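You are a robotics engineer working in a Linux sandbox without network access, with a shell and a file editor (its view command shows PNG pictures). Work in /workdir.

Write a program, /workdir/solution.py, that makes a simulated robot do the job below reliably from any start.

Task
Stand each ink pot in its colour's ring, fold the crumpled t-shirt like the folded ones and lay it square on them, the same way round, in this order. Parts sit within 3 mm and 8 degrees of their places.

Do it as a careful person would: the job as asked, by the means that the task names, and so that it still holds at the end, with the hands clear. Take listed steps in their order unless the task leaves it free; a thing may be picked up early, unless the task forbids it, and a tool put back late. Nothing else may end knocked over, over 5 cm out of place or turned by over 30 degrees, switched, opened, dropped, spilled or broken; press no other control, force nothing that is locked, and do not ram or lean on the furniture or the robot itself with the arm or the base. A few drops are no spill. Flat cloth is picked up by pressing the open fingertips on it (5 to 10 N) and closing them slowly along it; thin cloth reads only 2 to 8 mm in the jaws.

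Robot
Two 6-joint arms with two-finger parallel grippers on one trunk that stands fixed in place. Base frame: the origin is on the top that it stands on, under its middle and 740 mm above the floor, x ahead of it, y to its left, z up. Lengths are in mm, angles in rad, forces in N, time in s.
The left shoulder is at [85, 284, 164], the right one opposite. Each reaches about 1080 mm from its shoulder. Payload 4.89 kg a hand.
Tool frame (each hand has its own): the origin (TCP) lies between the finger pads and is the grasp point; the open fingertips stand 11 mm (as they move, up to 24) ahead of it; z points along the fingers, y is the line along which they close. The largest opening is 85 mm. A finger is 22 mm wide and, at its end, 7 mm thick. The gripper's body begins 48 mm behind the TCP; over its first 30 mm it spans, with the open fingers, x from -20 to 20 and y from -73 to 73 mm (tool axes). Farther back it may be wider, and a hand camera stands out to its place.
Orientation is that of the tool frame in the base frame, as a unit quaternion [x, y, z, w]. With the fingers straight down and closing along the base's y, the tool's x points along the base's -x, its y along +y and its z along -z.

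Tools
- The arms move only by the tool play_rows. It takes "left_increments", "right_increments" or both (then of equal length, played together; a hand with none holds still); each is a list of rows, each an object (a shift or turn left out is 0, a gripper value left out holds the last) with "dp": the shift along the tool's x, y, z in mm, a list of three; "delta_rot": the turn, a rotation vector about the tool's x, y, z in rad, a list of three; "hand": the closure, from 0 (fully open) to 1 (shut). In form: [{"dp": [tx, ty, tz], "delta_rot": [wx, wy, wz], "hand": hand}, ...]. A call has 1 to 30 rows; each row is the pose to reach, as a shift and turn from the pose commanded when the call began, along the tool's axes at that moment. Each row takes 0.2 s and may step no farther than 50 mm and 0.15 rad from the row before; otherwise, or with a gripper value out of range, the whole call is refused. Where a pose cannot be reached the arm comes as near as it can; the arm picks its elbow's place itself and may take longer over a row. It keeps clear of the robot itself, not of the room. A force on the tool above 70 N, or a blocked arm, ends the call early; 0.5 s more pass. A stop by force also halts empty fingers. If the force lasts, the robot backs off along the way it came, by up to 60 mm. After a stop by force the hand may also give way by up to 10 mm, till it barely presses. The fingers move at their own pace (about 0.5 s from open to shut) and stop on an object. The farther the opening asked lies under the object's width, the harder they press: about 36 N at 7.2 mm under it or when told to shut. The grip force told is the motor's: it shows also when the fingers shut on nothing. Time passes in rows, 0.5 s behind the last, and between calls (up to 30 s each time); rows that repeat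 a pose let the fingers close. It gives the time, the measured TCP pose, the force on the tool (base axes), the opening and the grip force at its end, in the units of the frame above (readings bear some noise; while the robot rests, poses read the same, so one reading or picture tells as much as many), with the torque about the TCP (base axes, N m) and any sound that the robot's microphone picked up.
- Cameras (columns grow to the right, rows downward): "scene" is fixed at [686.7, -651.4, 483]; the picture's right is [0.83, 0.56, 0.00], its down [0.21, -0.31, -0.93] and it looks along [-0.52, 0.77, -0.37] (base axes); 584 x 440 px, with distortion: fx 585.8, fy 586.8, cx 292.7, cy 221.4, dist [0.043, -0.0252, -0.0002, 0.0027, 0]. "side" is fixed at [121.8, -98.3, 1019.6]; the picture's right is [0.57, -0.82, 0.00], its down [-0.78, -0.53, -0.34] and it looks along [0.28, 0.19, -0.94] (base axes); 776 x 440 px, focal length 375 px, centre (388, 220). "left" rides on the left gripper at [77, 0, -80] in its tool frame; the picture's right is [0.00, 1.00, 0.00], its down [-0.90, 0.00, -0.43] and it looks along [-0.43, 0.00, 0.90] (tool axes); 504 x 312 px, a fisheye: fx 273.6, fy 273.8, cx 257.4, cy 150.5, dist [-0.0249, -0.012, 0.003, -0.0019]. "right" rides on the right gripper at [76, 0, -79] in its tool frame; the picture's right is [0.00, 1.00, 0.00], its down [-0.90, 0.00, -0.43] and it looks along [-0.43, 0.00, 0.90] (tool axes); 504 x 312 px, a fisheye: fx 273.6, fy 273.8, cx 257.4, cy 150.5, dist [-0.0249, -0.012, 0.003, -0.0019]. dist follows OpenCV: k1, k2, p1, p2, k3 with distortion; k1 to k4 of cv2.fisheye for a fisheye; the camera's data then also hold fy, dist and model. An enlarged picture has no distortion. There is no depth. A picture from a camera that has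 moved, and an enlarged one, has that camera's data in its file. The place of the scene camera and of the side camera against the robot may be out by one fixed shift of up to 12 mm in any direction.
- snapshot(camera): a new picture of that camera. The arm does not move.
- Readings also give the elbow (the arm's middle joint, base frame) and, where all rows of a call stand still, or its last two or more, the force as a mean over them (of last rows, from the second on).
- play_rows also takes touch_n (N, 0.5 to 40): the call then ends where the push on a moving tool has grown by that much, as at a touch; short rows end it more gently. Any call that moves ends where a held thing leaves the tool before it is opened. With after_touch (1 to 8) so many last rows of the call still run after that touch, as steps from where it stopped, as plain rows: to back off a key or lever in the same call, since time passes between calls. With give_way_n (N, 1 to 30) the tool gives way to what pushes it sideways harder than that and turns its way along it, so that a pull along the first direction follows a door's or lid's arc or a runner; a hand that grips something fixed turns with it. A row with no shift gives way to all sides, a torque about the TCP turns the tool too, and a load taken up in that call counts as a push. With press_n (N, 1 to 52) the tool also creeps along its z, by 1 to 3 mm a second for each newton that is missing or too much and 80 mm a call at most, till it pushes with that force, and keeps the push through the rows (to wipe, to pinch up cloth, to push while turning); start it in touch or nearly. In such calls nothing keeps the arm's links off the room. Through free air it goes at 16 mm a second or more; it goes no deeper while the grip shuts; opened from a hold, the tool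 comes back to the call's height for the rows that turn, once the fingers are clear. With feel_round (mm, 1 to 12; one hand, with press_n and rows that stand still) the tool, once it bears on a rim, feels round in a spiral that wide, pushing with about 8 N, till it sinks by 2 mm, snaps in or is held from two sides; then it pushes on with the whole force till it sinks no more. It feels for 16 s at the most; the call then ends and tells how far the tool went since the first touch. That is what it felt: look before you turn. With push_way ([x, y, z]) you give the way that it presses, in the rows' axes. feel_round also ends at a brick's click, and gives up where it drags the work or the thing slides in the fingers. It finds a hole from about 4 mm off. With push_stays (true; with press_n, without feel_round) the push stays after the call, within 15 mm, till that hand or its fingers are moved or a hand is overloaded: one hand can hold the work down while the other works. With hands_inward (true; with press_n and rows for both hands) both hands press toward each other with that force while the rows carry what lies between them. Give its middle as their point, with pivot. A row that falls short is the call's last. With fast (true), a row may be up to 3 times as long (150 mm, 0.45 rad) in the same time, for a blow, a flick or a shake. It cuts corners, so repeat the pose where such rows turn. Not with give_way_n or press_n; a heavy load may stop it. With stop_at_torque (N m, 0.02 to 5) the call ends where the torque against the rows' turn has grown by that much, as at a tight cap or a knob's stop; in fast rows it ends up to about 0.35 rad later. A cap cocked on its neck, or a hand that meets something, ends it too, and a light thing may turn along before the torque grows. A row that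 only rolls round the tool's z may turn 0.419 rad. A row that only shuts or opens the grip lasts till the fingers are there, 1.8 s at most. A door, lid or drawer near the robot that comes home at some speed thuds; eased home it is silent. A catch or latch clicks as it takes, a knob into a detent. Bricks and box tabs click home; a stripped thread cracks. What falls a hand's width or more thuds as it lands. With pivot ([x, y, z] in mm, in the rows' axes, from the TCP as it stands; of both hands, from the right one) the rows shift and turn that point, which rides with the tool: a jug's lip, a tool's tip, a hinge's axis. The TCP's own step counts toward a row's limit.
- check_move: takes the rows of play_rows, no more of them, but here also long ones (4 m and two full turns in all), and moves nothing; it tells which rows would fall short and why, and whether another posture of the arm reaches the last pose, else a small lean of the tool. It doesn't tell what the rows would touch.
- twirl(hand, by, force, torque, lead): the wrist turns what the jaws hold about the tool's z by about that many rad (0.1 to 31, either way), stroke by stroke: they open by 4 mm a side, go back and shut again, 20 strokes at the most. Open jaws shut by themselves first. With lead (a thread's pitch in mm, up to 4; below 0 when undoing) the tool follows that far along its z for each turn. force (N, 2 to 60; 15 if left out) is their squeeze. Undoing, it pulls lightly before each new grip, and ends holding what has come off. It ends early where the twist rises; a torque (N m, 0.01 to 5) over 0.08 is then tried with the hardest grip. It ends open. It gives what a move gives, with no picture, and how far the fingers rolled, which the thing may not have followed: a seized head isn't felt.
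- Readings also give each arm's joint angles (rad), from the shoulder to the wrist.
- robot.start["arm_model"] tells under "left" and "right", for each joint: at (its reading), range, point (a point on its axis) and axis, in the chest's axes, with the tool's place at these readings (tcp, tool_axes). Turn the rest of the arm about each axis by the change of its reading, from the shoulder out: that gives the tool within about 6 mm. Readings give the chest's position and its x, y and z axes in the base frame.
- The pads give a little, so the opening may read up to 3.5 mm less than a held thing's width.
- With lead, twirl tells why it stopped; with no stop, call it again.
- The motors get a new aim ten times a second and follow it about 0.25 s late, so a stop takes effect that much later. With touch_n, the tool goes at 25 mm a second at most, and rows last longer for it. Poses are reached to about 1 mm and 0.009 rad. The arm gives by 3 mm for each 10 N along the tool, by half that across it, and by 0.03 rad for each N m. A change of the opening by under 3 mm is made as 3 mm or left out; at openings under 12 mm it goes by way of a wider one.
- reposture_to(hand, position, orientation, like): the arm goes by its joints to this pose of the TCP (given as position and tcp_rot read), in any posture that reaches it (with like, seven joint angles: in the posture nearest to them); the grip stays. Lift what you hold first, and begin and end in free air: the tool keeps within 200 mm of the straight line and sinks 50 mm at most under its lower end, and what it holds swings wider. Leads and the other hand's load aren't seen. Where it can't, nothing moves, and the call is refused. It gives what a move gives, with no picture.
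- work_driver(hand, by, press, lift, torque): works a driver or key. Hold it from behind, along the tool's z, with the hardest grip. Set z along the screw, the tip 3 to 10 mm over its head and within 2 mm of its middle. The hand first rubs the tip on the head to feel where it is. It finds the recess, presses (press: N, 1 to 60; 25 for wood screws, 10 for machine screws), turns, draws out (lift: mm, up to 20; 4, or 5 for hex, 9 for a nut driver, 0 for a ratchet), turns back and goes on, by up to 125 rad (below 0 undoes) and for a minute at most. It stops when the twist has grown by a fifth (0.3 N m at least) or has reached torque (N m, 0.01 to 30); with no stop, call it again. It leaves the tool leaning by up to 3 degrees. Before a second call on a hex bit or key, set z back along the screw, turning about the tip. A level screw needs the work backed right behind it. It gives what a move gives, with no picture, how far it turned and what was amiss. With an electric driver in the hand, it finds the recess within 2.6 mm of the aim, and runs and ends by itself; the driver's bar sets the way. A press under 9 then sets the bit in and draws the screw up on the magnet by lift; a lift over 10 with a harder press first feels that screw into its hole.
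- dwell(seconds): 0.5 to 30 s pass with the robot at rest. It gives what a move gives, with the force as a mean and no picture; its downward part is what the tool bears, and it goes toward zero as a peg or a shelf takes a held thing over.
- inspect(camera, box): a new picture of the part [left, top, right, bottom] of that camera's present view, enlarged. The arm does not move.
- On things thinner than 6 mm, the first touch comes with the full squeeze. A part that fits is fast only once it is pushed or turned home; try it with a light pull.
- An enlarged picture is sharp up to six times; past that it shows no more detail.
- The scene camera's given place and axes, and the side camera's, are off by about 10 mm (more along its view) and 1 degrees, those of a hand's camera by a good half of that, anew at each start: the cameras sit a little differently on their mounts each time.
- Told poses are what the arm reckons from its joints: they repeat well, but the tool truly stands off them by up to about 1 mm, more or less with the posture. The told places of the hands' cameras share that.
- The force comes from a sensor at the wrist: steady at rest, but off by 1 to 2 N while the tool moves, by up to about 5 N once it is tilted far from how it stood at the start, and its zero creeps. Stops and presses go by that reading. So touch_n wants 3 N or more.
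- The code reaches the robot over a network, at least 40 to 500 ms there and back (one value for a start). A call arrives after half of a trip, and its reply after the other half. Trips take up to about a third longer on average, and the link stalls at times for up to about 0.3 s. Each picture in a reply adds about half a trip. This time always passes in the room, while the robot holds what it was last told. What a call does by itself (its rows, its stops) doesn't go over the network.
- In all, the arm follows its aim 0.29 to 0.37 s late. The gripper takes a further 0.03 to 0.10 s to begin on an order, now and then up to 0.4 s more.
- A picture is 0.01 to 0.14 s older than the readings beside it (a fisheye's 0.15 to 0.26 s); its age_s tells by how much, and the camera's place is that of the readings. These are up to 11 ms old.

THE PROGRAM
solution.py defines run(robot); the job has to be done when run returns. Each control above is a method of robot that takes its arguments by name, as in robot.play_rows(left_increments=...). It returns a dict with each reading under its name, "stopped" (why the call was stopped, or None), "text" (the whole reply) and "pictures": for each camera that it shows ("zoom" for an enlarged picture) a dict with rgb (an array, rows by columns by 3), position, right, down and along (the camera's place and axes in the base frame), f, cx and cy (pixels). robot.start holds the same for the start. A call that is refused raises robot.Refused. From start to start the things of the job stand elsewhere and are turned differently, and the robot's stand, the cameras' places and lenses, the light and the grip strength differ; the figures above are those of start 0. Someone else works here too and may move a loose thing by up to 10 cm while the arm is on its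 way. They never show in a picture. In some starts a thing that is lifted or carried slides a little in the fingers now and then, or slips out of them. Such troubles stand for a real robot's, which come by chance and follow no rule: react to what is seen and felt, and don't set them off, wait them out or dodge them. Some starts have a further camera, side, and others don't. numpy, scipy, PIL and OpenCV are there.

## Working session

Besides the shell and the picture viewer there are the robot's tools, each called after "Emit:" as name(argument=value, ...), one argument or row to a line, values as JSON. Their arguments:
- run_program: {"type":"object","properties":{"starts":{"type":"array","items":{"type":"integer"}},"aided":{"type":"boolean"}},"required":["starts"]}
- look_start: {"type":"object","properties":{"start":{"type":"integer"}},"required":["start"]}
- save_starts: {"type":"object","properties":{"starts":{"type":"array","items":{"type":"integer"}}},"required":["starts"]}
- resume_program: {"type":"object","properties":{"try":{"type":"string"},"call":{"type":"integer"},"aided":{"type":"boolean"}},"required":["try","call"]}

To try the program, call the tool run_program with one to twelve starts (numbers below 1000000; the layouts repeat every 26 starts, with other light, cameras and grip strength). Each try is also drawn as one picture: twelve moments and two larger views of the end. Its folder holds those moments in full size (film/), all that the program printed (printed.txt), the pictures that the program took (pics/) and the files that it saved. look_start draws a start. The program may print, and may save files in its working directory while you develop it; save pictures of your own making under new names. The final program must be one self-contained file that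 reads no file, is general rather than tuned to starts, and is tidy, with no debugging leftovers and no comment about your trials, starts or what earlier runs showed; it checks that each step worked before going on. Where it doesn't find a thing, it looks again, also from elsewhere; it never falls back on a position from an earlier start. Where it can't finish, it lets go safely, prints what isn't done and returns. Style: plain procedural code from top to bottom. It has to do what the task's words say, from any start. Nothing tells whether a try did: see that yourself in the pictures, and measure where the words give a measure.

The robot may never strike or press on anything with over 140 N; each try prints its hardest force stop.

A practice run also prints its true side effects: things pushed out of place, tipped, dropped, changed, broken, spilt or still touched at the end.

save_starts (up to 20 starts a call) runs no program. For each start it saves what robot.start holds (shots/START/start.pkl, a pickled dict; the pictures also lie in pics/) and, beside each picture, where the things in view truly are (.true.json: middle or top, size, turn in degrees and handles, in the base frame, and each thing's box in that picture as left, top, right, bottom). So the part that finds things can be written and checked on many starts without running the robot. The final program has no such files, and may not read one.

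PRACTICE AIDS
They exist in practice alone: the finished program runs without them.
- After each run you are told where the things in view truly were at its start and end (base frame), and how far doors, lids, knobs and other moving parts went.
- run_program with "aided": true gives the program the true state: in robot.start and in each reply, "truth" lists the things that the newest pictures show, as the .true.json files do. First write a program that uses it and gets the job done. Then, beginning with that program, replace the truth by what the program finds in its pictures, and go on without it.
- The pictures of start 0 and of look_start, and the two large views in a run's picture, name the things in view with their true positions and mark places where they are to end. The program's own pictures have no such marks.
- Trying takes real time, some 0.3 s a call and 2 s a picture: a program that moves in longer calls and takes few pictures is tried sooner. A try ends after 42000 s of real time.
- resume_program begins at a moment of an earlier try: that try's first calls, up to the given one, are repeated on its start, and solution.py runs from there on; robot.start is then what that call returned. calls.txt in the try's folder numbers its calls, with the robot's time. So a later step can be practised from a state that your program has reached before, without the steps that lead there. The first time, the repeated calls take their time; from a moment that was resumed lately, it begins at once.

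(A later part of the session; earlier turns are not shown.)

```bash
cd /workdir; cat src/60_cloth.py src/70_tracks.py
```

```text
# ---------------------------------------------------------------- seeing cloth

PIXEL = 1.5                          # mm, in the views from above that outlines are taken from
LENGTH, BODY, CUFF = 430., 157., 110.    # the shirt's length and half width, and how far below the collar the cuffs begin


def cloth_patch(pictures, middle, z, keep_off=()):
    """The patch of cloth about `middle`, put together from these pictures: its points, its outline (anticlockwise),
    how vivid it is at each point, and the share of the outline that was in plain view. None if there is no cloth."""
    offsets = np.arange(-340, 340, PIXEL)
    grid = place(frame(middle, 0), offsets[:, None], offsets[None])[..., :2]
    free = np.all([on_table(grid) > -5] + [outside(grid, F, half) > 6 for F, half in keep_off], axis=0)
    cloth, known, vivid = np.zeros(free.shape, bool), np.zeros(free.shape, bool), np.zeros(free.shape)
    for picture in pictures:
        rgb, seen = plan_view(picture, frame(middle, 0), offsets, offsets, z)
        new = ndimage.binary_erosion(seen, iterations=3) & ~known
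        cloth[new] = cloth_mask(rgb, seen & free, PIXEL)[new]
        vivid[new] = np.linalg.norm(tints(rgb)[0] - [0.04, -0.07], axis=2)[new]
        known |= new
    labels, count = ndimage.label(ndimage.binary_fill_holes(cloth))
    if not count:
        return None
    mask = labels == 1 + np.argmax(ndimage.sum(np.exp(-(offsets[:, None] ** 2 + offsets ** 2) / 150 ** 2), labels, range(1, count + 1)))
    j, i = max(cv2.findContours(mask.astype(np.uint8), cv2.RETR_EXTERNAL, cv2.CHAIN_APPROX_NONE)[0], key=len)[:, 0].T
    outline = grid[i, j]
    turning = cv2.contourArea(outline.astype(np.float32), True)
    return {'points': grid[mask], 'outline': outline[::1 if turning > 0 else -1], 'vivid': vivid[mask],
            'plain': ndimage.binary_erosion(known, iterations=3)[i, j].mean(), 'area': mask.sum() * PIXEL ** 2}


def find_sleeves(outline):
    """The sleeves are the lobes at both ends of the longest stretch of outline without a notch, which is the shoulder line.
    Returns a pinch (x, y, closing) on the left and on the right one, as seen from the shoulders; or None."""
    hull = np.sort(cv2.convexHull(outline.astype(np.float32), returnPoints=False)[:, 0])
    notches = []
    for a, b in zip(hull, np.r_[hull[1:], hull[0] + len(outline)]):
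        stretch = outline[np.arange(a, b + 1) % len(outline)]
        depths = local(frame(stretch[0], heading(stretch[-1] - stretch[0])), stretch)[:, 1]
        if depths.max() > 20:
            notches.append((a, b))
    if len(notches) < 2:
        return None
    before, after = max(zip(notches, notches[1:] + notches[:1]), key=lambda pair: (pair[1][0] - pair[0][1]) % len(outline))
    shoulders = np.roll(outline, -before[1], 0)[:(after[0] - before[1]) % len(outline) + 1]
    pinches = []
    for line, inward in ((shoulders, 90), (shoulders[::-1], -90)):
        # The pinch goes across the sleeve's upper edge, a little short of the corner of the cuff.
        near = line[:np.argmax(np.linalg.norm(line - line[0], axis=1) > 90) + 1]
        corner = np.argmax(near @ direction(heading(near[-1] - near[len(near) // 2]) - 1.45 * inward))
        upper = line[corner:][np.linalg.norm(line[corner:] - line[corner], axis=1) < 42]
        across = heading(upper[-1] - upper[0]) + inward
        pinches.append(np.r_[upper.mean(0) + 15 * direction(across), across])
    return pinches


def find_pile(patch):
    """The pile's frame, with u toward the collar, and its half sides."""
    middle, sides, angle = cv2.minAreaRect(patch['outline'].astype(np.float32))
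    F, half = frame(middle, angle + 90 * (sides[1] > sides[0])), np.array([max(sides), min(sides)]) / 2
    q = local(F, patch['points'])
    # The neck is scooped out of the collar end, and the print lies toward the other.
    scoops = [(side * q[abs(abs(q[:, 1]) - 55) < 15, 0]).max() - (side * q[abs(q[:, 1]) < 15, 0]).max() for side in (1, -1)]
    printed = (patch['vivid'] > 0.35) & (abs(q) < half - 20).all(1)
    votes = (scoops[0] - scoops[1]) / 8 - (q[printed, 0].mean() / 25 if printed.sum() > 100 else 0)
    log('pile', F, 2 * half, 'scoops', scoops, 'votes x10', 10 * votes)  # DEV
    return frame(F, F[2] + 180 * (votes < 0)), half


def print_area(patch):
    """How much of the print on the shirt's front shows, in square mm."""
    return (patch['vivid'] > 0.35).sum() * PIXEL ** 2


def look_at_cloth(middle, axis, radius, z=4., keep_off=None, hands=HANDS):
    """Look down on the cloth within `radius` of a place, from further sides while part of its outline is hidden. Returns its patch."""
    height, lead = max(2.15 * radius, 380), 8
    views = [(*viewpoint(hand, middle, axis + turn, height, lead), hand) for hand in hands for turn in (0, 90, 180, 270)]
    views = [(cost + 12 * (hand != 'left') + abs(wrap(heading(-view[1][:, 0]) - outward(hand, middle))) / 15, view, hand) for cost, view, hand in views]
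    pictures, patch = [], None
    for cost, view, hand in sorted(views, key=lambda option: option[0])[:3]:
        if cost > 130 or patch is not None and patch['plain'] > 0.97:
            break
        travel_alone(hand, view, opening=OPENING)
        lens = STATE['robot'].start['pictures'][hand]
        box = box_about(hand, (lens['cx'], lens['cy'] - lens['f'] * np.radians(lead)), 1.1 * lens['f'] * np.arctan(radius / height))
        pictures.append(take(hand, None if pictures else box))
        patch = cloth_patch(pictures, middle, z, [block[:2] for block in STATE['blocks']] if keep_off is None else keep_off)
        log('look', hand, cost, patch and (patch['area'] / 100, 100 * patch['plain'])); true_shirt(); dev_outline(pictures[0], patch, z)  # DEV
    if patch is None:
        raise GiveUp('the cloth is not to be seen')
    return dict(patch, picture=pictures[0])


def match_camera(hand, heap):
    """Find how a camera that saw too little of the rack sits on its mount: it has to see the heap's outline where the other one does."""
    tag('match')  # DEV
    anchor, patch = [look_at_cloth(heap, outward(h, heap), 210, 8., hands=[h]) for h in (other_hand(hand), hand)]
    nearest = spatial.cKDTree(anchor['outline']).query
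    pixels = project(patch['picture'], np.c_[patch['outline'], np.full(len(patch['outline']), 8.)][::5])

    def misses(mount):
        return np.r_[0.15 * nearest(on_plane(mounted(patch['picture'], mount), pixels, 8.)[:, :2])[0], 0.4 * mount / MOUNT_PLAY]

    fit = optimize.least_squares(misses, np.zeros(6), loss='soft_l1', f_scale=0.4, diff_step=0.05, x_scale=MOUNT_PLAY)
    log('match', fit.x[:3], 10 * fit.x[3:], 'median miss x10', 10 * np.median(fit.fun[:-6]) / 0.15)  # DEV
    if (abs(fit.x) < 3 * MOUNT_PLAY).all():
        STATE['mount'][hand] = fit.x


def extent(q, axis, at_, band=3.):
    """The least and greatest coordinate along `axis` of the points whose other coordinate is near `at_`."""
    off = abs(q[:, 1 - axis] - at_)
    near = q[off <= max(band, off.min()), axis]
    return np.array([near.min(), near.max()])


def edge_at(q, axis, end, stations):
    """Where the low (0) or high (1) edge along `axis` lies, over these stations of the other coordinate."""
    return float(np.median([extent(q, axis, station)[end] for station in stations]))


def hem_corners(patch, F):
    """The left and the right corner of the hem, which lies toward low u."""
    q = local(F, patch['outline'])
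    corners = [q[np.argmax(side * q[:, 1] - 1.2 * q[:, 0])] for side in (1, -1)]
    q = local(F, patch['points'])
    # A corner may be rounded or tucked in: go by the edges that meet in it.
    return [place(F, edge_at(q, 0, 0, v - side * np.arange(8, 26, 4)), edge_at(q, 1, (side + 1) // 2, u + np.arange(8, 26, 4)))[:2]
            for side, (u, v) in zip((1, -1), corners)]


def collar_tips(q):
    """The two points, left and right of the neck, at which the shirt reaches farthest along u."""
    halves = [q[side * q[:, 1] >= min(10, (side * q[:, 1]).max())] for side in (1, -1)]
    return np.array([half[half[:, 0] > half[:, 0].max() - 5].mean(0) + [2, 0] for half in halves])


def shirt_frame(patch, F):
    """The frame of a shirt that lies at full length, roughly as F: u toward the collar, the origin between its tips.
    Also returns the u of the hem."""
    for _ in range(2):
        q = local(F, patch['points'])
        hem, tips = edge_at(q, 0, 0, np.arange(-60, 61, 20)), collar_tips(q)
        collar = tips.mean(0)
        stations = hem + np.arange(40, 221, 20)
        edges = np.array([extent(q, 1, u) for u in stations])
        lopsided = 1.4 * BODY < np.median(np.diff(edges)) < 1.85 * BODY             # only the left side is folded in: go by the right
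        middles = edges[:, 0] + BODY + 3 if lopsided else edges.mean(1)
        trust = 0.1 + 2 * (80 < tips[0, 1] - tips[1, 1] < 150)
        slope, offset = np.polyfit(np.r_[stations, collar[0]], np.r_[middles, collar[1]], 1, w=[1] * len(stations) + [trust])
        F = frame(place(F, collar[0], offset + slope * collar[0]), F[2] + np.degrees(np.arctan(slope)))
    log('frame', F, 'hem', hem - collar[0], 'tips', tips, 'edges', [extent(q, 1, u) for u in collar[0] - np.array([40, 100, 200, 300, 390])])  # DEV
    return F, hem - collar[0]


def side_holds(patch, F, side, line):
    """Where to take what lies beyond `line` on one side of the shirt, as u and the edge's distance from the middle: toward the hem and
    toward the cuff, or in one place if it is too short for both hands."""
    q = local(F, patch['points']) * [1, side]
    flap = q[q[:, 1] > min(line + 16, q[:, 1].max() - 10)]
    stations = [flap[:, 0].min() + 20, min(flap[:, 0].max() - 15, -CUFF)]
    holds = [(u, extent(q, 1, u, 7)[1]) for u in stations]
    if stations[1] - stations[0] > 170 and min(edge for _, edge in holds) > line + 12:
        return holds
    return [(flap[flap[:, 1] > flap[:, 1].max() - 8, 0].mean(), flap[:, 1].max() - 2)]


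def has_moved(hand, patch, spot):
    """Whether the cloth about this spot now lies otherwise than its patch says, as the hand's camera sees it from close by."""
    offsets = np.arange(-90, 90, PIXEL)
    rgb, seen = plan_view(take(hand), frame(spot, 0), offsets, offsets, 5.)
    cells = np.round((patch['points'] - spot[:2] + 90) / PIXEL).astype(int)
    was = np.zeros(seen.shape, bool)
    was[tuple(cells[((cells >= 0) & (cells < len(offsets))).all(1)].T)] = True
    grid = place(frame(spot, 0), offsets[:, None], offsets[None])
    seen &= np.all([on_table(grid) > 0] + [outside(grid, F, half) > top for F, half, top in STATE['blocks']], axis=0)
    near = ndimage.binary_erosion(seen, iterations=4) & (np.hypot(offsets[:, None], offsets) < 60)
    differs = opened(near & (cloth_mask(rgb, seen, PIXEL) != closed(was, 1)), 9 / PIXEL)
    log('   moved?', differs.sum() * PIXEL ** 2, 'of', near.sum() * PIXEL ** 2)  # DEV
    return differs.sum() > 0.2 * near.sum()


# ---------------------------------------------------------------- the fingertips' tracks, and where there is room for them

HEM, SLEEVE = 137., 203.             # half the spans at which the shirt is held by its hem and by its sleeves
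TAPER = 13.                          # each side is folded this much farther in at the hem than at the chest
HOLD = 72.                           # a folded shirt is held this far to each side of its middle, just inside its folds
IDLE_HEIGHT = 130.                   # a hand whose track begins this high takes no part
PAY_OUT = 50.                        # the last leg of a fold, along which the open jaws lay the edge flat
# Waypoints (u, z). The shirt is swung so that its hem lands first; it is laid more slowly once it hangs from the hem.
SWING = [(110, 376), (0, 366), (-115, 346), (-115, 276), (-65, 191), (-5, 116), (55, 56), (100, 21), (120, 12)]
SWUNG_HEM = -140.
LAY = [(70, 455), (255, 440), (265, 425), (185, 385), (-5, 195), (-195, 14)]


def abreast(F, waypoints, half, closing):
    """Waypoints (u, z) for two hands side by side, their fingers closing at this angle to u."""
    return [[np.r_[place(F, u, side * half, z), F[2] + closing] for side in (1, -1)] for u, z in waypoints]


def weave(pairs, spacing=90.):
    """Two tracks through pairs of waypoints, with further ones where the pair goes far or turns much."""
    pairs = np.array(pairs, float)
    middles, halves = pairs[:, :, :3].mean(1), (pairs[:, 0, :3] - pairs[:, 1, :3]) / 2
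    turns = np.unwrap(np.degrees(np.arctan2(halves[:, 1], halves[:, 0])), period=360)
    twists = np.unwrap(pairs[:, :, 3] - turns[:, None], period=180, axis=0)
    states = np.c_[middles, np.hypot(halves[:, 0], halves[:, 1]), halves[:, 2], turns, twists]
    filled = [states[0]]
    for a, b in zip(states, states[1:]):
        count = int(np.ceil(max(np.linalg.norm(b[:3] - a[:3]) / spacing, abs(b[5] - a[5]) / 20, 0.1)))
        filled += [a + (b - a) * (n + 1) / count for n in range(count)]
    return [[np.r_[s[:3] + side * at(s[3] * direction(s[5]), s[4]), s[5] + s[6 + k]] for s in filled] for k, side in enumerate((1, -1))]


def frame_between(left, right):
    return frame((np.asarray(left)[:2] + right[:2]) / 2, heading(np.asarray(left)[:2] - right[:2]) - 90)


def sleeve_tracks(pinches, F):
    """Lift by the sleeves, spread them, and swing the shirt down onto F."""
    start = frame_between(*pinches)
    pairs = [[np.r_[x, y, z, closing] for x, y, closing in pinches] for z in (0.5, 45)] + abreast(start, [(20, 150)], 160, 90)
    if outside(np.linspace(start, F, 10), STATE['rack'], RACK_HALF).min() < 40:           # the hem has to pass over the pots
        pairs += abreast(start, [(0, 430)], SLEEVE - 25, 90) + abreast(F, [(SWING[0][0], 430)], SLEEVE, 90)
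    else:
        pairs += abreast(start, [(0, 360)], SLEEVE - 25, 90)
    return weave(pairs + abreast(F, SWING, SLEEVE, 90))


def passing_tracks(pinch, side, goal):
    """One hand draws the left (1) or the right (-1) sleeve out over the table to this place, while the other stays at rest."""
    end = np.r_[goal, pinch[2] + wrap(heading(goal - pinch[:2]) - 90 * side - pinch[2])]
    way = [(0, 0.5), (0, 22), (0.2, 25), (0.4, 25), (0.6, 25), (0.8, 25), (1, 20), (1, 8)]
    idle = rest_pose(far_hand(pinch))[0]
    return [[np.insert(pinch + share * (end - pinch), 2, z) for share, z in way],
            [np.r_[at(idle, IDLE_HEIGHT), outward(far_hand(pinch), idle) + 90]] * len(way)]


def passing_place(pinch):
    """Where the far hand can take a sleeve that lies out of its reach: on the way to that arm, and short of the rack."""
    foot = FOOT[far_hand(pinch)][:2]
    spots = np.linspace(pinch[:2], foot + 890 * unit(pinch[:2] - foot), 40)
    return spots[np.minimum.accumulate(outside(spots, STATE['rack'], RACK_HALF)) > min(100, outside(pinch, STATE['rack'], RACK_HALF) - 1)][-1]


def hem_tracks(corners, F):
    """Lift by the corners of the hem till the shirt hangs free, and lay it flat on F."""
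    start = frame_between(*corners)
    half = distance(*corners) / 2 - 15
    return weave(abreast(start, [(14, 0.5)], half, 0) + abreast(start, [(20, 60)], (half + HEM) / 2, 0)
                 + abreast(start, [(20, 200), (40, 330), (80, 450)], HEM, 0) + abreast(F, LAY, HEM, 0))


def side_tracks(F, side, holds, line):
    """Fold one side over at `line` from the middle, and farther in toward the hem, which is to end up hidden under the chest.
    holds: (u, distance of the edge from the middle) for each hand that takes part."""
    tracks = []
    for u, edge in holds:
        reach = max(edge - line - 28 + np.interp(u, [-LENGTH + 20, -CUFF], [TAPER, 0]), 26)      # the closing fingers draw the shirt toward them
        arch = [(1, 0.5), (0.6, 0.5 * reach + 8), (0, 0.8 * reach + 10), (-0.6, 0.5 * reach + 14), (-0.95, 14), (-0.95 - 25 / reach, 18)]
        tracks.append([np.r_[place(F, u, side * (edge - 14 - (1 - share) * reach), z), F[2] + 90] for share, z in arch])
    if len(holds) == 1:
        tracks.append([np.r_[place(F, u - 280 * np.sign(u + LENGTH / 2), side * line, IDLE_HEIGHT), F[2] + 90]] * len(arch))
    return tracks


def half_tracks(F, holds, length):
    """Fold the hem up onto the shoulders, so that this length is left. holds: (u, v) of the hem's edge at the left and the right hand."""
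    crease, tracks = -length - 10, []                           # the closing fingers draw the shirt toward them
    for hem, v in holds:
        reach = crease - hem - 16
        arch = [(1, -1.5), (0.7, 0.45 * reach + 10), (0, 0.85 * reach + 10), (-0.7, 0.45 * reach + 25), (-0.95, 28), (-0.95 - PAY_OUT / reach, 28)]
        tracks.append([np.r_[place(F, crease - share * reach, v, z), F[2]] for share, z in arch])
    return weave(list(zip(*tracks)))


def packet_tracks(F, pile, half, top):
    """Lift the folded shirt by its fold, at the origin of F, and lay it on the pile so that its underside comes on top.
    It goes by way of the pile's middle, which keeps it off the arm's shoulder."""
    hang = 2 * half[0] - 20
    lift = [(17, 3), (20, 60), (40, 170), (70, top + hang + 45)]
    lay = [(0, top + hang + 45), (half[0] + 18, top + hang + 45), (half[0] + 16, top + hang + 2), (half[0] - 20, top + hang - 25),
           (37 - half[0], top + 26), (37 - half[0] - PAY_OUT, top + 32)]
    return weave(abreast(F, lift, HOLD, 0) + abreast(frame(pile, pile[2] + 180), [(-u, z) for u, z in lay], HOLD, 0))


def free_frames(lies, sweeps, blocks):
    """Frames all over the top at which the points `lies` (u, half width) are on it, and nothing stands in the rectangles `sweeps`
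    (u from, u to, half width). Each comes with a cost for the margin that it lacks."""
    obstacles = [at(centre, radius) for centre, radius in ((FOOT['left'], 80), (FOOT['right'], 80), ((0, 0), 60), ((-80, 0), 45))]
    for F, half, _ in blocks:
        obstacles += list(place(F, *np.meshgrid(*[np.linspace(-h, h, 6) for h in half]), 10.).reshape(-1, 3))
    obstacles = np.array(obstacles)
    grid = place(BASE, *np.meshgrid(np.arange(100, 800, 15), np.arange(-400, 601, 15))).reshape(-1, 3)[:, :2]
    frames = []
    for angle in range(-180, 180, 10):
        corners = np.array([place(frame((0, 0), angle), u, side * half)[:2] for u, half in lies for side in (1, -1)])
        margins = [on_table(grid[:, None] + corners).min(1)]
        for low, high, half in sweeps:
            swept = frame((low + high) / 2 * direction(angle), angle)
            margins.append((outside(obstacles[:, :2] - grid[:, None], swept, [(high - low) / 2, half]) - obstacles[:, 2]).min(1))
        frames += [(crowding(margin).sum(), frame(xy, angle)) for xy, margin in zip(grid, np.transpose(margins)) if margin.min() > 0]
    return frames


def strain(tracks):
    """A rough measure of how ill two tracks suit the arms."""
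    tracks = np.array(tracks)[:, ::2, :2]
    costs = []
    for hands in (HANDS, HANDS[::-1]):
        spans = np.linalg.norm(tracks - [[FOOT[hand][:2]] for hand in hands], axis=2)
        apart = (tracks[0] - tracks[1]) @ unit(FOOT[hands[0]][:2] - FOOT[hands[1]][:2])
        costs.append(np.mean(np.maximum(spans - 700, 0) ** 2 + 3 * np.maximum(370 - spans, 0) ** 2) + np.mean(np.maximum(60 - apart, 0) ** 2))
    return min(costs) + 3 * np.mean(np.maximum(260 - np.linalg.norm(tracks, axis=2), 0) ** 2)


def best_frame(frames, steps, tries):
    """The frame at which the arms can best follow all the tracks that steps(frame) gives: first among frames that lie well apart,
    then among the neighbours of the few best."""
    rated = []

    def apart(F, other):
        return distance(F, other) + 2.5 * abs(wrap(F[2] - other[2]))

    def rate(options, count, spacing, slack):
        count += len(rated)
        for total, F in options:
            if len(rated) < count and all(apart(F, other) > spacing for _, other in rated):
                limit = min([cost for cost, _ in rated] + [1e9]) + slack
                for tracks in steps(F):
                    total += 2 * len(tracks[0]) + plan_grips(tracks, 12, limit - total)[0] if total < limit else 0
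                rated.append((total if total < min(limit, 1e8) else np.inf, F))
                log('   frame', F, rated[-1][0])  # DEV
        rated.sort(key=lambda option: option[0])

    rate(sorted(frames, key=lambda option: 20 * option[0] + sum(strain(tracks) for tracks in steps(option[1]))), tries, 50, 250)
    if not rated or rated[0][0] == np.inf:
        raise GiveUp('there is no place where both arms can work the t-shirt and bring it to the pile')
    seeds = []
    for cost, F in rated:
        seeds += [F] * bool(cost < np.inf and all(apart(F, other) > 130 for other in seeds))
    for seed in seeds[:3]:
        rate(sorted(frames, key=lambda option: apart(option[1], seed)), tries // 4, 20, 0)
    rate(sorted(frames, key=lambda option: apart(option[1], rated[0][1])), tries // 3, 10, 0)
    log('BEST', rated[0], 'of', len(frames))  # DEV
    return rated[0][1]


def choose_places(pinches, pile, half, top):
    """Where to swing the shirt down, and where to lay it flat for folding. pile: where that will lie when the shirt is laid on it."""
    def hem_of(F, u):
        return [place(F, u, side * (HEM + 15))[:2] for side in (1, -1)]

    def folding(F):
        holds = [(20 - LENGTH / 2, BODY - 5), (LENGTH / 2 - CUFF, BODY + 35)]
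        return ([side_tracks(F, side, holds, half[1]) for side in (1, -1)]
                + [half_tracks(frame(place(F, LENGTH / 2, 0), F[2]), [(-LENGTH - 8, HOLD - 6), (-LENGTH - 8, 6 - HOLD)], 2 * half[0]),
                   packet_tracks(F, pile, half, top), hem_tracks(hem_of(F, SWUNG_HEM), F)])

    end, blocks = LENGTH / 2, STATE['blocks'] + [(pile, half, top)]
    frames = free_frames([(-end, BODY + 10), (end - 90, SLEEVE - 12), (end, 70)], [(-end - 15, end + 55, BODY + 20), (30, end + 30, SLEEVE + 15)], blocks)
    flat = best_frame(frames, folding, 48)
    frames = free_frames([(SWUNG_HEM - 20, BODY + 10), (130, SLEEVE - 10)], [(SWUNG_HEM - 50, 160, BODY + 25), (30, 160, SLEEVE + 20)], blocks)
    frames = [(cost, F) for cost, F in frames if abs(wrap(F[2] - flat[2])) < 100]
    return best_frame(frames, lambda F: [sleeve_tracks(pinches, F), hem_tracks(hem_of(F, SWUNG_HEM), flat)], 24), flat
```

```bash
cd /workdir; cat src/75_pile.py src/80_shirt.py src/90_run.py; cat /tmp/f3.py
```

```text
# ---------------------------------------------------------------- the pile; one that only one hand can reach is drawn near and pushed back

PILE_TOP = 42.


def look_at_pile(near):
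    """The pile's frame and half sides. It and the rack are then kept clear of."""
    tag('pile')  # DEV
    for attempt in range(3):
        patch = look_at_cloth(near, outward('left', near) + 45 * attempt, 165 + 50 * attempt, PILE_TOP - 4, keep_off=[])
        near, half = find_pile(patch)
        if patch['area'] > 0.88 * 4 * half.prod() and patch['plain'] > 0.9:
            STATE['blocks'] = [(STATE['rack'], RACK_HALF, POT_TOP + SEAT), (near, half, PILE_TOP)]
            return near, half
    raise GiveUp('the pile is not to be seen clearly')


def facing(pile, spot):
    """The pile's frame, turned by quarter turns till u points most nearly to this spot."""
    return frame(pile, pile[2] + 90 * np.round(wrap(heading(spot[:2] - pile[:2]) - pile[2]) / 90))


def berth_of(pile, half):
    """Where both hands can lay the shirt on the pile: at its own place, or straight on from there toward the robot, short of the rack."""
    lane = facing(pile, FOOT[far_hand(pile)])
    for u in np.arange(0, 800, 5) if far_reach(pile) > 1150 else ():
        if far_reach(place(lane, u, 0)) < 1040 or outside(place(lane, u + half[1], 0), STATE['rack'], RACK_HALF) < 95:
            return frame(place(lane, u, 0), pile[2])
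    return pile


def sliding(frames, u, z, turns, pitches):
    """A hand, and its poses with the fingertips at (u, 0, z) in each of these frames, leaning along u as little as the arm allows."""
    hand, options = other_hand(far_hand(frames[0])), []
    STATE['blocks'] = STATE['blocks'][:1]
    for turn in turns:
        for flip, sign in ((0, 1), (180, -1)):
            for first in pitches:
                for last in pitches:
                    poses = [tip_pose(place(F, u, 0, z), down(F[2] + turn + flip, sign * pitch))
                             for F, pitch in zip(frames, np.linspace(first, last, len(frames)))]
                    room = room_alone(hand, *zip(*poses, raised(poses[0], 70), raised(poses[-1], 70))).min()
                    options.append((crowding(room) + abs(turn) / 5 + abs(first - pitches[0]) + abs(last - pitches[0]), room, poses))
    cost, room, poses = min(options, key=lambda option: option[0])
    log('sliding', hand, cost, room, [np.r_[p, 57 * R[:, 2], 57 * R[2, 0]] for p, R in (poses[0], poses[-1])])  # DEV
    if room < TIGHT:
        raise GiveUp('the pile is out of reach')
    return hand, poses


def fetch_pile(pile, half, berth):
    """Press the shut fingertips lightly on the pile, ahead of its middle so that it trails straight, and draw it to its berth."""
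    for _ in range(3):
        tag('fetch')  # DEV
        away = heading(pile[:2] - berth[:2])
        hand, poses = sliding(np.linspace(frame(pile, away), frame(berth, away), 8), 36 - half[1], PILE_TOP, (0, 15, -15, 30, -30), (20, 30, 38, 45, 52))
        travel_alone(hand, raised(poses[0], 50), opening=0)
        if move({hand: [raised(poses[0], -14)]}, 14, touch_n=5):
            depth = pose(hand)[0][2] - poses[0][0][2] - 4
            move({hand: [raised(pose_, depth) for pose_ in poses[:1] * 2 + poses]}, 16)
        move({hand: [raised(pose(hand), 70)]})
        pile, half = look_at_pile(berth if distance(pile, berth) < 200 else place(frame(berth, away), 40, 0))
        log('FETCHED', pile, 'for', berth); dev_piles()  # DEV
        if local(frame(berth, away), pile)[0] < 30:
            return pile, half
    raise GiveUp('the pile could not be drawn within reach of both hands')


def see_stack(near):
    """The frame of the pile with the shirt on it, to within quarter turns."""
    return find_pile(look_at_cloth(near, near[2], 190, PILE_TOP + 4, keep_off=[]))[0]


def push_pile_back(pile, half, home):
    """Push the pile back to its place with both fingertips against the foot of its near side."""
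    for _ in range(4):
        tag('return')  # DEV
        if distance(pile, home) < 30:
            return
        start = facing(pile, home)
        end = frame(home, start[2] + wrap(4 * (home[2] - start[2])) / 4)
        frames = np.vstack([frame(place(start, -25, 0), start[2]), np.linspace(start, end, 8)])
        hand, poses = sliding(frames, -half[1] - 12, 3, (0,), (35, 28, 42, 48))
        poses = [(p + 13 * R[:, 2], R) for p, R in poses]                     # open fingers are shorter than shut ones
        travel_alone(hand, raised(poses[0], 80), opening=OPENING)
        if not move({hand: poses[:1]}, 14, touch_n=5):
            move({hand: poses[1:]}, [7] + [14] * 7)
            pile = frame(pile[:2] + (pose(hand)[0] - poses[1][0])[:2], end[2])
        p, R = pose(hand)
        move({hand: [(p - at(20 * direction(end[2]), -3), R), (p - at(20 * direction(end[2]), -90), R)]}, 25)
        pile = see_stack(pile)
        log('RETURNED', pile, 'for', home); dev_piles()  # DEV
    if distance(pile, home) > 45:
        raise GiveUp('the pile could not be pushed back to its place')


# ---------------------------------------------------------------- handling the shirt


def holds_cloth(hand):
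    return width(hand) > 0.8


def pinch(tracks, patch, opening, thickness=0.8, folded=False):
    """Pinch the cloth's edge where the two tracks begin, unless it no longer lies as `patch` says. A hand that gets less than
    `thickness` tries again, deeper. Returns hand -> poses along the tracks, or None if the cloth is not held."""
    _, plan = plan_grips(tracks, folded=folded)
    log('plan', _, plan and {h: [np.r_[p, 57 * R[:2, 2]].round().astype(int).tolist() for p, R in (v[0], v[-1])] for h, v in plan.items()})  # DEV
    plan and why_room(rows_through(plan, {hand: poses[0] for hand, poses in plan.items()}))  # DEV
    if plan is None or room_of(plan) < TIGHT:
        raise GiveUp('the arms have no room to work the t-shirt where it lies')
    grips = {hand: poses[0] for hand, poses in plan.items() if poses[0][0][2] < IDLE_HEIGHT}
    if travel({hand: raised(poses[0], 50 * (hand in grips)) for hand, poses in plan.items()}, 100, dict.fromkeys(HANDS, opening)):
        return None
    plan, watcher = {hand: plan[hand] for hand in grips}, min(grips)
    # After a fresh look that this check asked for, the look counts.
    STATE['looked again'] = not STATE['looked again'] and has_moved(watcher, patch, grips[watcher][0])
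    if STATE['looked again']:
        return None
    if dev_skip('cloth'): raise GiveUp('DEV STOP')  # DEV
    for deeper in (0., 1.5):
        play({hand: [raised(grip, z - deeper) for z in (25, 10, 5, 0, 1.5)] for hand, grip in grips.items()}, {hand: [None] * 4 + [0] for hand in grips})
        grips = {hand: grip for hand, grip in grips.items() if width(hand) <= (0.8 if deeper else thickness)}
        if not grips:
            return plan
        move({hand: [raised(grip, 3), raised(grip, 30)] for hand, grip in grips.items()}, openings=dict.fromkeys(grips, opening + 8))
    let_go(opening)
    return None


def follow(plan, part, step=45., **options):
    """Carry the cloth along part of a plan. Returns whether the hands got there and still hold it."""
    why = move({hand: poses[part] for hand, poses in plan.items()}, step, **options)
    return not why and all(holds_cloth(hand) for hand in plan)


def let_go(opening=38.):
    jaws(HANDS, opening)
    move({hand: [raised(pose(hand), 35)] for hand in HANDS})


def set_down():
    """After a mishap: lower whatever is still held onto the table, and let go of it."""
    for hand in filter(holds_cloth, HANDS):
        move({hand: [(at(pose(hand)[0], min(pose(hand)[0][2], 110)), pose(hand)[1])]}, 40)
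    let_go()


def swing_down(patch, pinches, F):
    """Take the heap by its sleeves, and swing it down face down with the hem in the open."""
    plan = pinch(sleeve_tracks(pinches, F), patch, 48)
    if plan is None:
        return False
    swing = len(SWING) - 1
    done = follow(plan, slice(1, -swing))
    dev_scene('hang')  # DEV
    done = done and follow(plan, slice(-swing, None), 149, fast=True)
    let_go(45) if done else set_down()
    return done


def pass_sleeve(patch, pinches):
    """Draw the nearer sleeve to where the far hand can take it."""
    k = int(far_reach(pinches[1]) < far_reach(pinches[0]))
    plan = pinch(passing_tracks(pinches[k], 1 - 2 * k, passing_place(pinches[k])), patch, 48)
    if plan is not None:
        let_go(45) if follow(plan, slice(1, None), 25) else set_down()


def lay_flat(patch, F, flat):
    plan = pinch(hem_tracks(hem_corners(patch, F), flat), patch, 34)
    if plan is None:
        return False
    done = follow(plan, slice(1, None))
    let_go(40) if done else set_down()
    return done


def pay_out(plan, opening):
    """Open the jaws and go on to the plan's end, so that the edge that stood between them is laid flat; then lift them."""
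    jaws(HANDS, opening)
    move({hand: [poses[-1], raised(poses[-1], 35)] for hand, poses in plan.items()}, [18, 48])


def look_at_shirt(F, u):
    return look_at_cloth(place(F, u, 0), F[2], 255)


def lies_flat(patch, F, hem):
    """Whether the shirt shows its whole length, and its whole width below the sleeves."""
    q = local(F, patch['points'])
    edges = np.array([extent(q, 1, u) for u in hem + np.arange(40, 221, 30)])
    log('   flat? hem', hem, 'edges', edges.T, 'printed', print_area(patch))  # DEV
    return abs(hem + LENGTH) < 25 and abs(abs(edges) - BODY).max() < 22


def spread_shirt(heap, pile, half):
    """Turn the heap into a shirt that lies flat on its face. Returns its patch and its frame."""
    for attempt in range(6):
        tag('heap')  # DEV
        patch = look_at_cloth(heap, outward('left', heap) + 45 * attempt, 255 if attempt else 190, 8.)
        heap, pinches = patch['points'].mean(0), find_sleeves(patch['outline'])
        if pinches is None:
            continue
        log('sleeves', pinches, [far_reach(pinch) for pinch in pinches]); dev_keep(patch=patch, pinches=pinches)  # DEV
        if min(map(far_reach, pinches)) > 1000:
            pass_sleeve(patch, pinches)
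            continue
        if dev_skip('swing'): raise GiveUp('DEV STOP')  # DEV
        where, flat = choose_places(pinches, pile, half, PILE_TOP)
        dev_keep(swung=where, flat=flat, pile=pile, half=half)  # DEV
        if not swing_down(patch, pinches, where):
            continue
        for _ in range(5):
            tag('flat' if where is flat else 'swung')  # DEV
            patch = look_at_shirt(where, 0)
            heap = patch['points'].mean(0)
            if where is flat:
                F, hem = shirt_frame(patch, flat)
                if print_area(patch) > 300:
                    break
                if lies_flat(patch, F, hem):
                    return patch, F
            if lay_flat(patch, where, flat):
                where = flat
    raise GiveUp('the t-shirt could not be spread out')


def fold_side(patch, F, side, line):
    """Fold one side in at `line` from the middle. Returns the new patch and frame."""
    tag('side')  # DEV
    for allowed in (20, 24, 28, 40):
        holds = side_holds(patch, F, side, line)
        log('holds', holds)  # DEV
        plan = pinch(side_tracks(F, side, holds, line), patch, 34)
        if plan is not None:
            pay_out(plan, 30) if follow(plan, slice(1, -1), 30) else set_down()
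        patch = look_at_shirt(F, -LENGTH / 2)
        F, _ = shirt_frame(patch, F)
        if (side * local(F, patch['points'])[:, 1]).max() < line + allowed:
            return patch, F
    raise GiveUp('a side of the t-shirt could not be folded in')


def fold_in_half(patch, F, length):
    """Fold the hem up, so that this length is left. Returns the new patch."""
    tag('half')  # DEV
    for _ in range(4):
        F, _ = shirt_frame(patch, F)
        dev_keep(F=F, patch=patch)  # DEV
        q = local(F, patch['points'])
        vs = extent(q, 1, q[:, 0].min() + 35, 8)[::-1] - [16, -16]
        # Where a flap juts out past the hem, the jaws open wider so as to take the layers under it too.
        corners = np.array([edge_at(q, 0, 0, v + np.arange(-9, 10, 3)) for v in vs])
        juts = np.clip(edge_at(q, 0, 0, np.arange(-20, 21, 5)) - corners, 0, 16).max()
        log('juts', juts, vs)  # DEV
        plan = pinch(half_tracks(F, list(zip(corners + juts / 2 + 1, vs)), length), patch, 44 + juts)
        done = plan is not None and follow(plan, slice(1, -1), 40)
        pay_out(plan, 26) if done else set_down()
        patch = look_at_cloth(place(F, -length / 2, 0), F[2], 170, 12.) if done else look_at_shirt(F, -LENGTH / 2)
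        log('packet', local(F, patch['points']).min(0), local(F, patch['points']).max(0))  # DEV
        if np.ptp(local(F, patch['points'])[:, 0]) < length + 40:
            return patch, F
    raise GiveUp('the t-shirt could not be folded in half')


def lay_on_pile(patch, F, pile, half):
    tag('packet')  # DEV
    for _ in range(4):
        q = local(F, patch['points'])
        middle = extent(q, 1, q[:, 0].min() + 40, 20).mean()
        creases = [place(F, edge_at(q, 0, 0, middle + side * np.arange(HOLD - 25, HOLD + 6, 5)), middle + side * HOLD) for side in (1, -1)]
        dev_keep(F=F, patch=patch, creases=creases)  # DEV
        tracks = packet_tracks(frame_between(*creases), pile, half, PILE_TOP)
        plan = pinch(tracks, patch, 48, 6, folded=True)
        if plan is not None:
            lowering = max(n for n, waypoint in enumerate(tracks[0]) if waypoint[2] > np.max(tracks, 1)[0, 2] - 1) + 1
            if follow(plan, slice(1, lowering), 30):
                STATE['reading'] = STATE['robot'].dwell(seconds=2.5)           # it must hang still before it touches the pile
                STATE['ncall'] += 1  # DEV
                if follow(plan, slice(lowering, -1), 30):
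                    return pay_out(plan, 34)
            raise GiveUp('the folded t-shirt was lost on its way to the pile')
        patch = look_at_cloth(patch['points'].mean(0), F[2], 230, 12.)
    raise GiveUp('the folded t-shirt could not be picked up')


def fold_shirt(heap, pile):
    home, half = look_at_pile(pile)
    pile, berth = home, berth_of(home, half)
    log('home', home, 2 * half, 'berth', berth); dev_piles()  # DEV
    if len(STATE['calibrated']) == 1 and far_reach(heap) < 1000:
        match_camera(other_hand(STATE['calibrated'][0]), heap)
    patch, F = spread_shirt(heap, berth, half)
    try:
        if berth is not home:
            home, half = look_at_pile(home)
            pile = berth
            pile, half = fetch_pile(home, half, berth_of(home, half))
        for side in (1, -1):
            patch, F = fold_side(patch, F, side, half[1])
        pile, half = look_at_pile(pile)
        patch, F = fold_in_half(patch, F, 2 * half[0] + 4)
        lay_on_pile(patch, F, pile, half)
        tag('end')  # DEV
        q = local(pile, look_at_cloth(pile, pile[2], 175, PILE_TOP + 14, keep_off=[])['points'])
        log('end', q.min(0), q.max(0), half); dev_end(pile)  # DEV
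        if (abs(q) - half).max() > 29:
            raise GiveUp('the folded t-shirt does not lie square on the pile')
    finally:
        if far_reach(home) > 1150:
            put_all_down()
            push_pile_back(pile, half, home)


# ---------------------------------------------------------------- the job

def put_all_down():
    """Lower whatever the hands still hold till it bears, let go of it, and lift them clear."""
    holding = [hand for hand in HANDS if holds_cloth(hand) and STATE['reading'][hand + '_finger_force'] > 5]
    for hand in holding:
        p, R = pose(hand)
        move({hand: [(at(p, min(p[2], 110)), R), (at(p, GRIP_HEIGHT - 6), R)]}, touch_n=5)
    jaws(HANDS, 60)
    move({hand: [(at(pose(hand)[0], max(pose(hand)[0][2], LOOK_HEIGHT)), pose(hand)[1])] for hand in HANDS})


def run(robot):
    STATE.update({'robot': robot, 'reading': robot.start, 'walls': [(np.array([-1., 0.]), 235.)], 'blocks': [], 'edges': [],
                  'mount': {hand: np.zeros(6) for hand in HANDS}, 'gains': {}, 'looked again': False})
    note_truth(robot.start)  # DEV
    left_to_do = ['stand the ink pots in their rings', 'fold the t-shirt and lay it on the pile']
    try:
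        pictures, rack, heap, pile = survey()
        patch = cloth_patch(pictures, heap, 10.)
        stand_pots(pictures, rack, np.vstack([patch['outline'][::8], patch['points'][::150]]) if patch else np.zeros((0, 2)))
        left_to_do.pop(0)
        if dev_skip('shirt'): return  # DEV
        fold_shirt(heap, pile)
        print('Done: the ink pots stand in their rings, and the t-shirt lies folded on the pile.')
    except (GiveUp, robot.Refused, ValueError, IndexError) as reason:      # the last two: a picture held nothing to measure
        log('GAVE UP', str(reason))  # DEV
        print(f'Stopped: {reason}. Not done: {"; ".join(left_to_do)}.')
        put_all_down()
__name__='x'; exec(open('/workdir/dev/places.py').read()); os.environ['QUIET']='1'
n=int(sys.argv[1]); pinches,home,half=setup(n); T=table_frame(n)
def parts(h,p,R):
    balls,room=arm_balls(h,p,R); m=balls[:,2:]; k=balls[:,2:FINGER_BALLS]
    return dict(joint=room,table=(k[...,2]-k[...,3]).min(1)+12,self=gap_between(balls[:,WRIST_BALLS:],balls[:,:9]),trunk=gap_between(m,TRUNK_BALLS),all=arm_room(h,p,R)[1])
holds = [(20 - LENGTH / 2, BODY - 5), (LENGTH / 2 - CUFF, BODY + 35)]
for f in [(344,-435,-5),(344,-435,-15),(344,-478,-25),(344,-414,-25)]:
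    F=frame(place(T,f[0],f[1]),T[2]+f[2]); tr=side_tracks(F,-1,holds,91); print(f,F,'crossed',crossed(dict(left=tr[0][0],right=tr[1][0])))
    for h,t in zip(HANDS,tr):
        x,y,z,c=t[0]; print('  ',h,t[0],distance(t[0],FOOT[h]))
        for turn in (90,-90,70,110,-70,-110,55,125,-55,-125):
            p,R=tip_pose([x,y,z],spin(UP,c+turn)@TILTED[:11]); P=parts(h,p,R); k=P['all'].argmax()
            print('      ',turn,TILTS[k],{a:int(b[k]) for a,b in P.items()},end='')
            print()
```

```bash
cd /workdir; cat dev/places.py; cat /tmp/f2.py; cat dev/build.sh dev/release.sh; cat dev/devlib.py
```

```text
exec(open('/workdir/dev/env.py').read())
import json, multiprocessing as mp, io, contextlib
def setup(n):
    T=fresh(n); U,V=direction(T[2]),direction(T[2]+90)
    STATE['edges']=[(U,U@place(T,571,0)[:2]),(V,V@place(T,0,828)[:2]),(-U,-U@place(T,-235,0)[:2])]
    pile=frame(place(T,362,615),T[2]+181); half=np.array([109.,91]); STATE['rack']=frame(place(T,377,-175),T[2])
    STATE['blocks']=[(STATE['rack'],RACK_HALF,54.),(pile,half,42.)]
    TT={}
    for f in glob.glob(f'/workdir/shots/{n}/pics/*.true.json'):
        for t in json.load(open(f))['things']: TT[t['name']]=t
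    t=TT['crumpled cream t-shirt']; oc=np.array(t['own_corners'])
    out=place(frame(t['centre'],heading(oc[3]-oc[2])),*np.load('/workdir/dev/heap.npy').T)[:,:2]
    STATE['reading']=dict(STATE['reading'])
    for h in HANDS: p,R=rest_pose(h); STATE['reading'][h+'_position']=p; STATE['reading'][h+'_tcp_rot']=Rotation.from_matrix(R).as_quat()
    out=np.vstack([np.linspace(a,b,4)[:-1] for a,b in zip(out,np.roll(out,-1,0))]) if len(out)<200 else out
    return find_sleeves(out),pile,half
def rooms(tracks):
    c,plan=plan_grips(tracks)
    if plan is None: return None
    return int(c),int(room_of(plan))
def one(n):
    os.environ['QUIET']='1'; t0=time.time(); pinches,pile,half=setup(n)
    try: swung,flat=choose_places(pinches,pile,half,42.)
    except GiveUp as e: return n,'GIVEUP'
    t1=time.time()-t0; hem=[place(swung,SWUNG_HEM,s*152)[:2] for s in (1,-1)]; holds=[(20-215,152),(110,192)]
    return n,fmt(swung),fmt(flat),[rooms(t) for t in (sleeve_tracks(pinches,swung),hem_tracks(hem,flat),side_tracks(flat,1,holds,91),side_tracks(flat,-1,holds,91),half_tracks(flat,-215,0),packet_tracks(flat,pile,half,42.))],int(t1)
if __name__=='__main__':
    with mp.Pool(2) as pool:
        for r in pool.imap(one,list(map(int,sys.argv[1:]))): print(*r,flush=True)
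__name__='x'; exec(open('/workdir/dev/places.py').read()); os.environ['QUIET']='1'
n=int(sys.argv[1]); pinches,home,half=setup(n); T=table_frame(n); tt=lambda F:np.r_[local(T,F),wrap(F[2]-T[2])].round().astype(int).tolist()
pile=berth_of(home,half); top=42.; blocks=STATE['blocks']+[(pile,half,top)]
def hem_of(F, u): return [place(F, u, side * (HEM + 15))[:2] for side in (1, -1)]
def folding(F):
    holds = [(20 - LENGTH / 2, BODY - 5), (LENGTH / 2 - CUFF, BODY + 35)]
    return ([side_tracks(F, side, holds, half[1]) for side in (1, -1)] + [half_tracks(frame(place(F, LENGTH / 2, 0), F[2]), [(-LENGTH - 8, HOLD - 6), (-LENGTH - 8, 6 - HOLD)], 2 * half[0]), packet_tracks(F, pile, half, top), hem_tracks(hem_of(F, SWUNG_HEM), F)])
end=LENGTH/2
frames = free_frames([(-end, BODY + 10), (end - 90, SLEEVE - 12), (end, 70)], [(-end - 15, end + 55, BODY + 20), (30, end + 30, SLEEVE + 15)], blocks)
frames=[(c,F) for c,F in frames if far_reach(F)<900 and -680<local(T,F)[1]<-200]
import collections; by=collections.defaultdict(list)
for c,F in frames: by[int(F[2])].append((c,F))
for a,L in sorted(by.items()):
    q=np.array([tt(F) for c,F in L]); print('heading',a,'t',q[0,2],len(L),q[:,:2].min(0),q[:,:2].max(0),'mincost',int(min(c for c,F in L)))
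    if not -125<=q[0,2]<=125: continue
    chosen=[]
    for c,F in sorted(L,key=lambda o:20*o[0]+sum(strain(t) for t in folding(o[1]))):
        if len(chosen)<4 and all(distance(F,G)>44 for G in chosen):
            chosen.append(F); out=[]
            for tr in folding(F):
                cost,plan=plan_grips(tr,12); out.append(None if plan is None else (int(cost),int(room_of(plan))))
            print('    ',tt(F),int(c),out,flush=True)
#!/bin/bash
# build.sh extra files...
cd /workdir; cat src/[0-9]*.py dev/devlib.py "$@" > solution.py; python3 -m py_compile solution.py && echo built; date
#!/bin/bash
# the clean, self-contained program
cd /workdir; cat src/[0-9]*.py | grep -v '# DEV$' > solution.py; python3 -m py_compile solution.py && python3 -m pyflakes solution.py 2>/dev/null; grep -nE '\b(log|tag|dev_[a-z]+|true_[a-z]+|why_room|note_[a-z]+)\(' solution.py | grep -v 'np\.log('; wc -l solution.py; date

import os, time, pickle, json, threading
START = int(os.getcwd().split('start')[-1].split('_')[0]) if 'start' in os.getcwd() else 0
T0 = time.time()
def fmt(x):
    if isinstance(x, dict): return {k: fmt(v) for k, v in x.items()}
    if isinstance(x, (list, tuple)): return [fmt(v) for v in x]
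    return np.round(np.asarray(x, float), 1).tolist() if isinstance(x, (np.ndarray, np.floating, float)) else x
def log(*a):
    with open('log.txt', 'a') as f: print(*[fmt(x) for x in a], file=f)
def _bark():
    log('WATCHDOG'); os._exit(3)
_dog = threading.Timer(float(os.environ.get('DOG', 9000)), _bark); _dog.daemon = True; _dog.start()
def log_call(paths, first, options):
    r = STATE['reading']; STATE['ncall'] = STATE.get('ncall', 0) + 1
    err = {h: np.linalg.norm(pose(h)[0]-paths[h][:first+30][-1][0]) for h in paths}
    log(f"  #{STATE['ncall']} t={r['time_s']} real={time.time()-T0:.0f} rows={len(next(iter(paths.values())))}", options or '',
        *[f"{h[0]}:{np.round(pose(h)[0]).astype(int).tolist()} e={err[h]:.0f} F={np.round(r[h+'_force'],1).tolist()} {r.get(h+'_torque') if options else ''} w={width(h)}" for h in paths], (r['stopped'] or '')[:80], r.get('sound') or '')
    if max(err.values()) > 10 and not options.get('press_n') and not options.get('touch_n'):
        log('  TEXT', r['text'][:200].replace('\n', ' | '), '...', r['text'][-400:].replace('\n', ' | '))
        pickle.dump((paths, {k: v for k, v in r.items() if k != 'pictures'}), open(f"short{STATE['ncall']}.pkl", 'wb'))
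def note_truth(r):
    for t in r.get('truth') or []: STATE.setdefault('truth', {})[t['name']] = t
def note_picture(p, reply):
    STATE['ncall'] = STATE.get('ncall', 0) + 1; note_truth(reply)
    os.makedirs('my', exist_ok=True); STATE['nkeep'] = STATE.get('nkeep', 0) + 1
    n = f"my/{STATE['nkeep']:03d}_{STATE.get('tag', 'pic')}"
    cv2.imwrite(n + '.png', p['rgb'][:, :, ::-1])
    pickle.dump((p, {k: v for k, v in STATE['reading'].items() if k not in ('pictures', 'arm_model')}, dict(STATE.get('truth', {}))), open(n + '.pkl', 'wb'))
    log('  pic', n, 'call', STATE['ncall'])
def tag(t): STATE['tag'] = t
def true_shirt(tag=''):
    t = STATE.get('truth', {}).get('crumpled cream t-shirt')
    if t: log(tag, 'TRUTH', {k: np.round(v).astype(int).tolist() if isinstance(v, list) else v for k, v in t.items() if k not in ('name', 'box', 'corners')})
def true_at(name):
    t = STATE.get('truth', {}).get(name)
    return None if t is None else np.array(t['centre'])
def dev_scene(t='mid', cam='scene'):
    r = STATE['robot'].snapshot(camera=cam); note_truth(r); STATE['ncall'] += 1
    os.makedirs('my', exist_ok=True); STATE['nkeep'] = STATE.get('nkeep', 0) + 1
    cv2.imwrite(f"my/{STATE['nkeep']:03d}_{t}.png", r['pictures'][cam]['rgb'][:, :, ::-1])
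RACK_AT = {0:(377,-175,0),1:(285,-36,45),2:(532,211,45),3:(327,-325,0),5:(327,-225,0),9:(214,-107,45),11:(532,211,45),12:(567,246,45),14:(567,246,45),15:(532,211,45),16:(567,246,45),21:(532,211,45),22:(277,-175,0),23:(377,-275,0),24:(327,-225,0),25:(327,-225,0)}
def table_frame(s=None):
    x, y, a = RACK_AT.get((START if s is None else s) % 26, RACK_AT[0])
    return frame(place(frame((x, y), -a), -377, 175), -a)
def true_room(s=None):
    T = table_frame(s); U, V = direction(T[2]), direction(T[2] + 90)
    STATE['walls'] = [(np.array([-1., 0]), 235.), (-U, -U @ place(T, -235, 0)[:2]), (V, V @ place(T, 0, 825)[:2])]
    return T
def variant():
    for f in ([] if 'V' in os.environ else sorted(os.listdir('/workdir/queue'))):
        try: os.rename('/workdir/queue/' + f, 'variant_' + f)
        except OSError: continue
        log('VARIANT', f, time.strftime('%H:%M:%S')); return f
    return os.environ.get('V', 'A')
def dev_pot(p):
    P = [np.array(t['centre']) for n, t in STATE.get('truth', {}).items() if n.endswith(' ink pot')]
    return None if p is None or not P else min((q[:2] - p for q in P), key=np.linalg.norm)
def dev_outline(p, patch, z):
    if patch is None: return
    im = p['rgb'][:, :, ::-1].copy(); im[p['clear'] == 0] //= 2
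    for x, y in project(p, np.c_[patch['outline'], np.full(len(patch['outline']), z)])[::2]: cv2.circle(im, (int(round(x)), int(round(y))), 0, (255, 0, 255))
    cv2.imwrite(f"my/{STATE['nkeep']:03d}_{STATE.get('tag')}_o.jpg", im)
def dev_keep(**kw):
    K = STATE.setdefault('kept', {}); K.update(kw)
    pickle.dump((dict(K), {k: v for k, v in STATE.items() if k in ('walls', 'blocks', 'edges', 'mount', 'rack', 'ncall', 'nkeep')}), open(f"keep{STATE['ncall']}.pkl", 'wb')); log('KEPT at call', STATE['ncall'])
def why_room(paths):
    B = {}
    for h in HANDS:
        p, R = zip(*paths.get(h, [pose(h)])); balls, room = arm_balls(h, p, R); B[h] = balls; m = balls[:, 2:]; k = balls[:, 2:FINGER_BALLS]
        parts = dict(joint=room, table=(k[..., 2] - k[..., 3]).min(1) + 12, self=gap_between(balls[:, WRIST_BALLS:], balls[:, :9]), trunk=gap_between(m, TRUNK_BALLS))
        parts.update({f'wall{j}': ((lambda g: g if n[0] > -.3 else np.minimum(g - 25, np.hypot(np.maximum(g - 72, 0), np.maximum(abs(m[..., 2] - 222) - 25, 0))))(l - m[..., :2] @ n) - m[..., 3]).min(1) + 6 for j, (n, l) in enumerate(STATE['walls'])})
        parts.update({f'block{j}': (np.hypot(outside(k, F, half), np.maximum(k[..., 2] - top, 0)) - k[..., 3]).min(1) + 12 for j, (F, half, top) in enumerate(STATE['blocks'])})
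        low = {k: (int(v.min()), int(v.argmin()), p[v.argmin()].round().tolist()) for k, v in parts.items() if v.min() < 20}
        low and log('      why', h, len(p), low)
    g = gap_between(B['left'], B['right']); g.min() < 20 and log('      why arms', g.min(), int(g.argmin()))
DEVOPT = dict(skip=set(), offsets={})
def dev_skip(what): return what in DEVOPT['skip']
def dev_offset(k): return np.array(DEVOPT['offsets'].pop(k, (0., 0.)))
def dev_end(pile):
    if not DEVOPT.get('end'): return
    best = None
    for yaw in pile[2] + np.array([-90, 90, -60, -120, 180]):
        R = down(yaw, 38); p = at(pile, 55) - 270 * (R @ [-0.43, 0, 0.9]) - R @ [77., 0, -80]
        if room_alone('left', p, R)[0] > 20:
            try: travel_alone('left', (p, R), opening=OPENING)
            except GiveUp: return
            tag('endside'); take('left', [110, 50, 400, 260]); return
def dev_topple(hands, colours, pots, heap):
    done = []
    for k in DEVOPT.get('topple', ()):
        if pots[k] is None: continue
        STATE['blocks'] = [(STATE['rack'], RACK_HALF, RACK_TOP)] + [(frame(p, 0), 12., 54.) for n, p in pots.items() if n != k and p is not None]
        grip = pick_pot(k, hands, colours, pots, heap)
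        if grip:
            pitch = np.degrees(np.arcsin(pose(grip[0])[1][2, 0]))
            pots[k] = put_pot_down(grip[0], neighbours_of(k, pots, heap), pitch - 55 if pitch > -5 else pitch + 55); leave_pot(grip[0]); done.append(k)
    pots.update(dict.fromkeys(done)); done and log('TOPPLED', done)
def dev_piles():
    T = table_frame(); t = [t for t in (STATE['reading'].get('truth') or []) if t['name'].startswith('folded')]
    log('   piles (t)', [(local(T, x['centre']), x['centre'][2], x['yaw'] - T[2]) for x in t])
```

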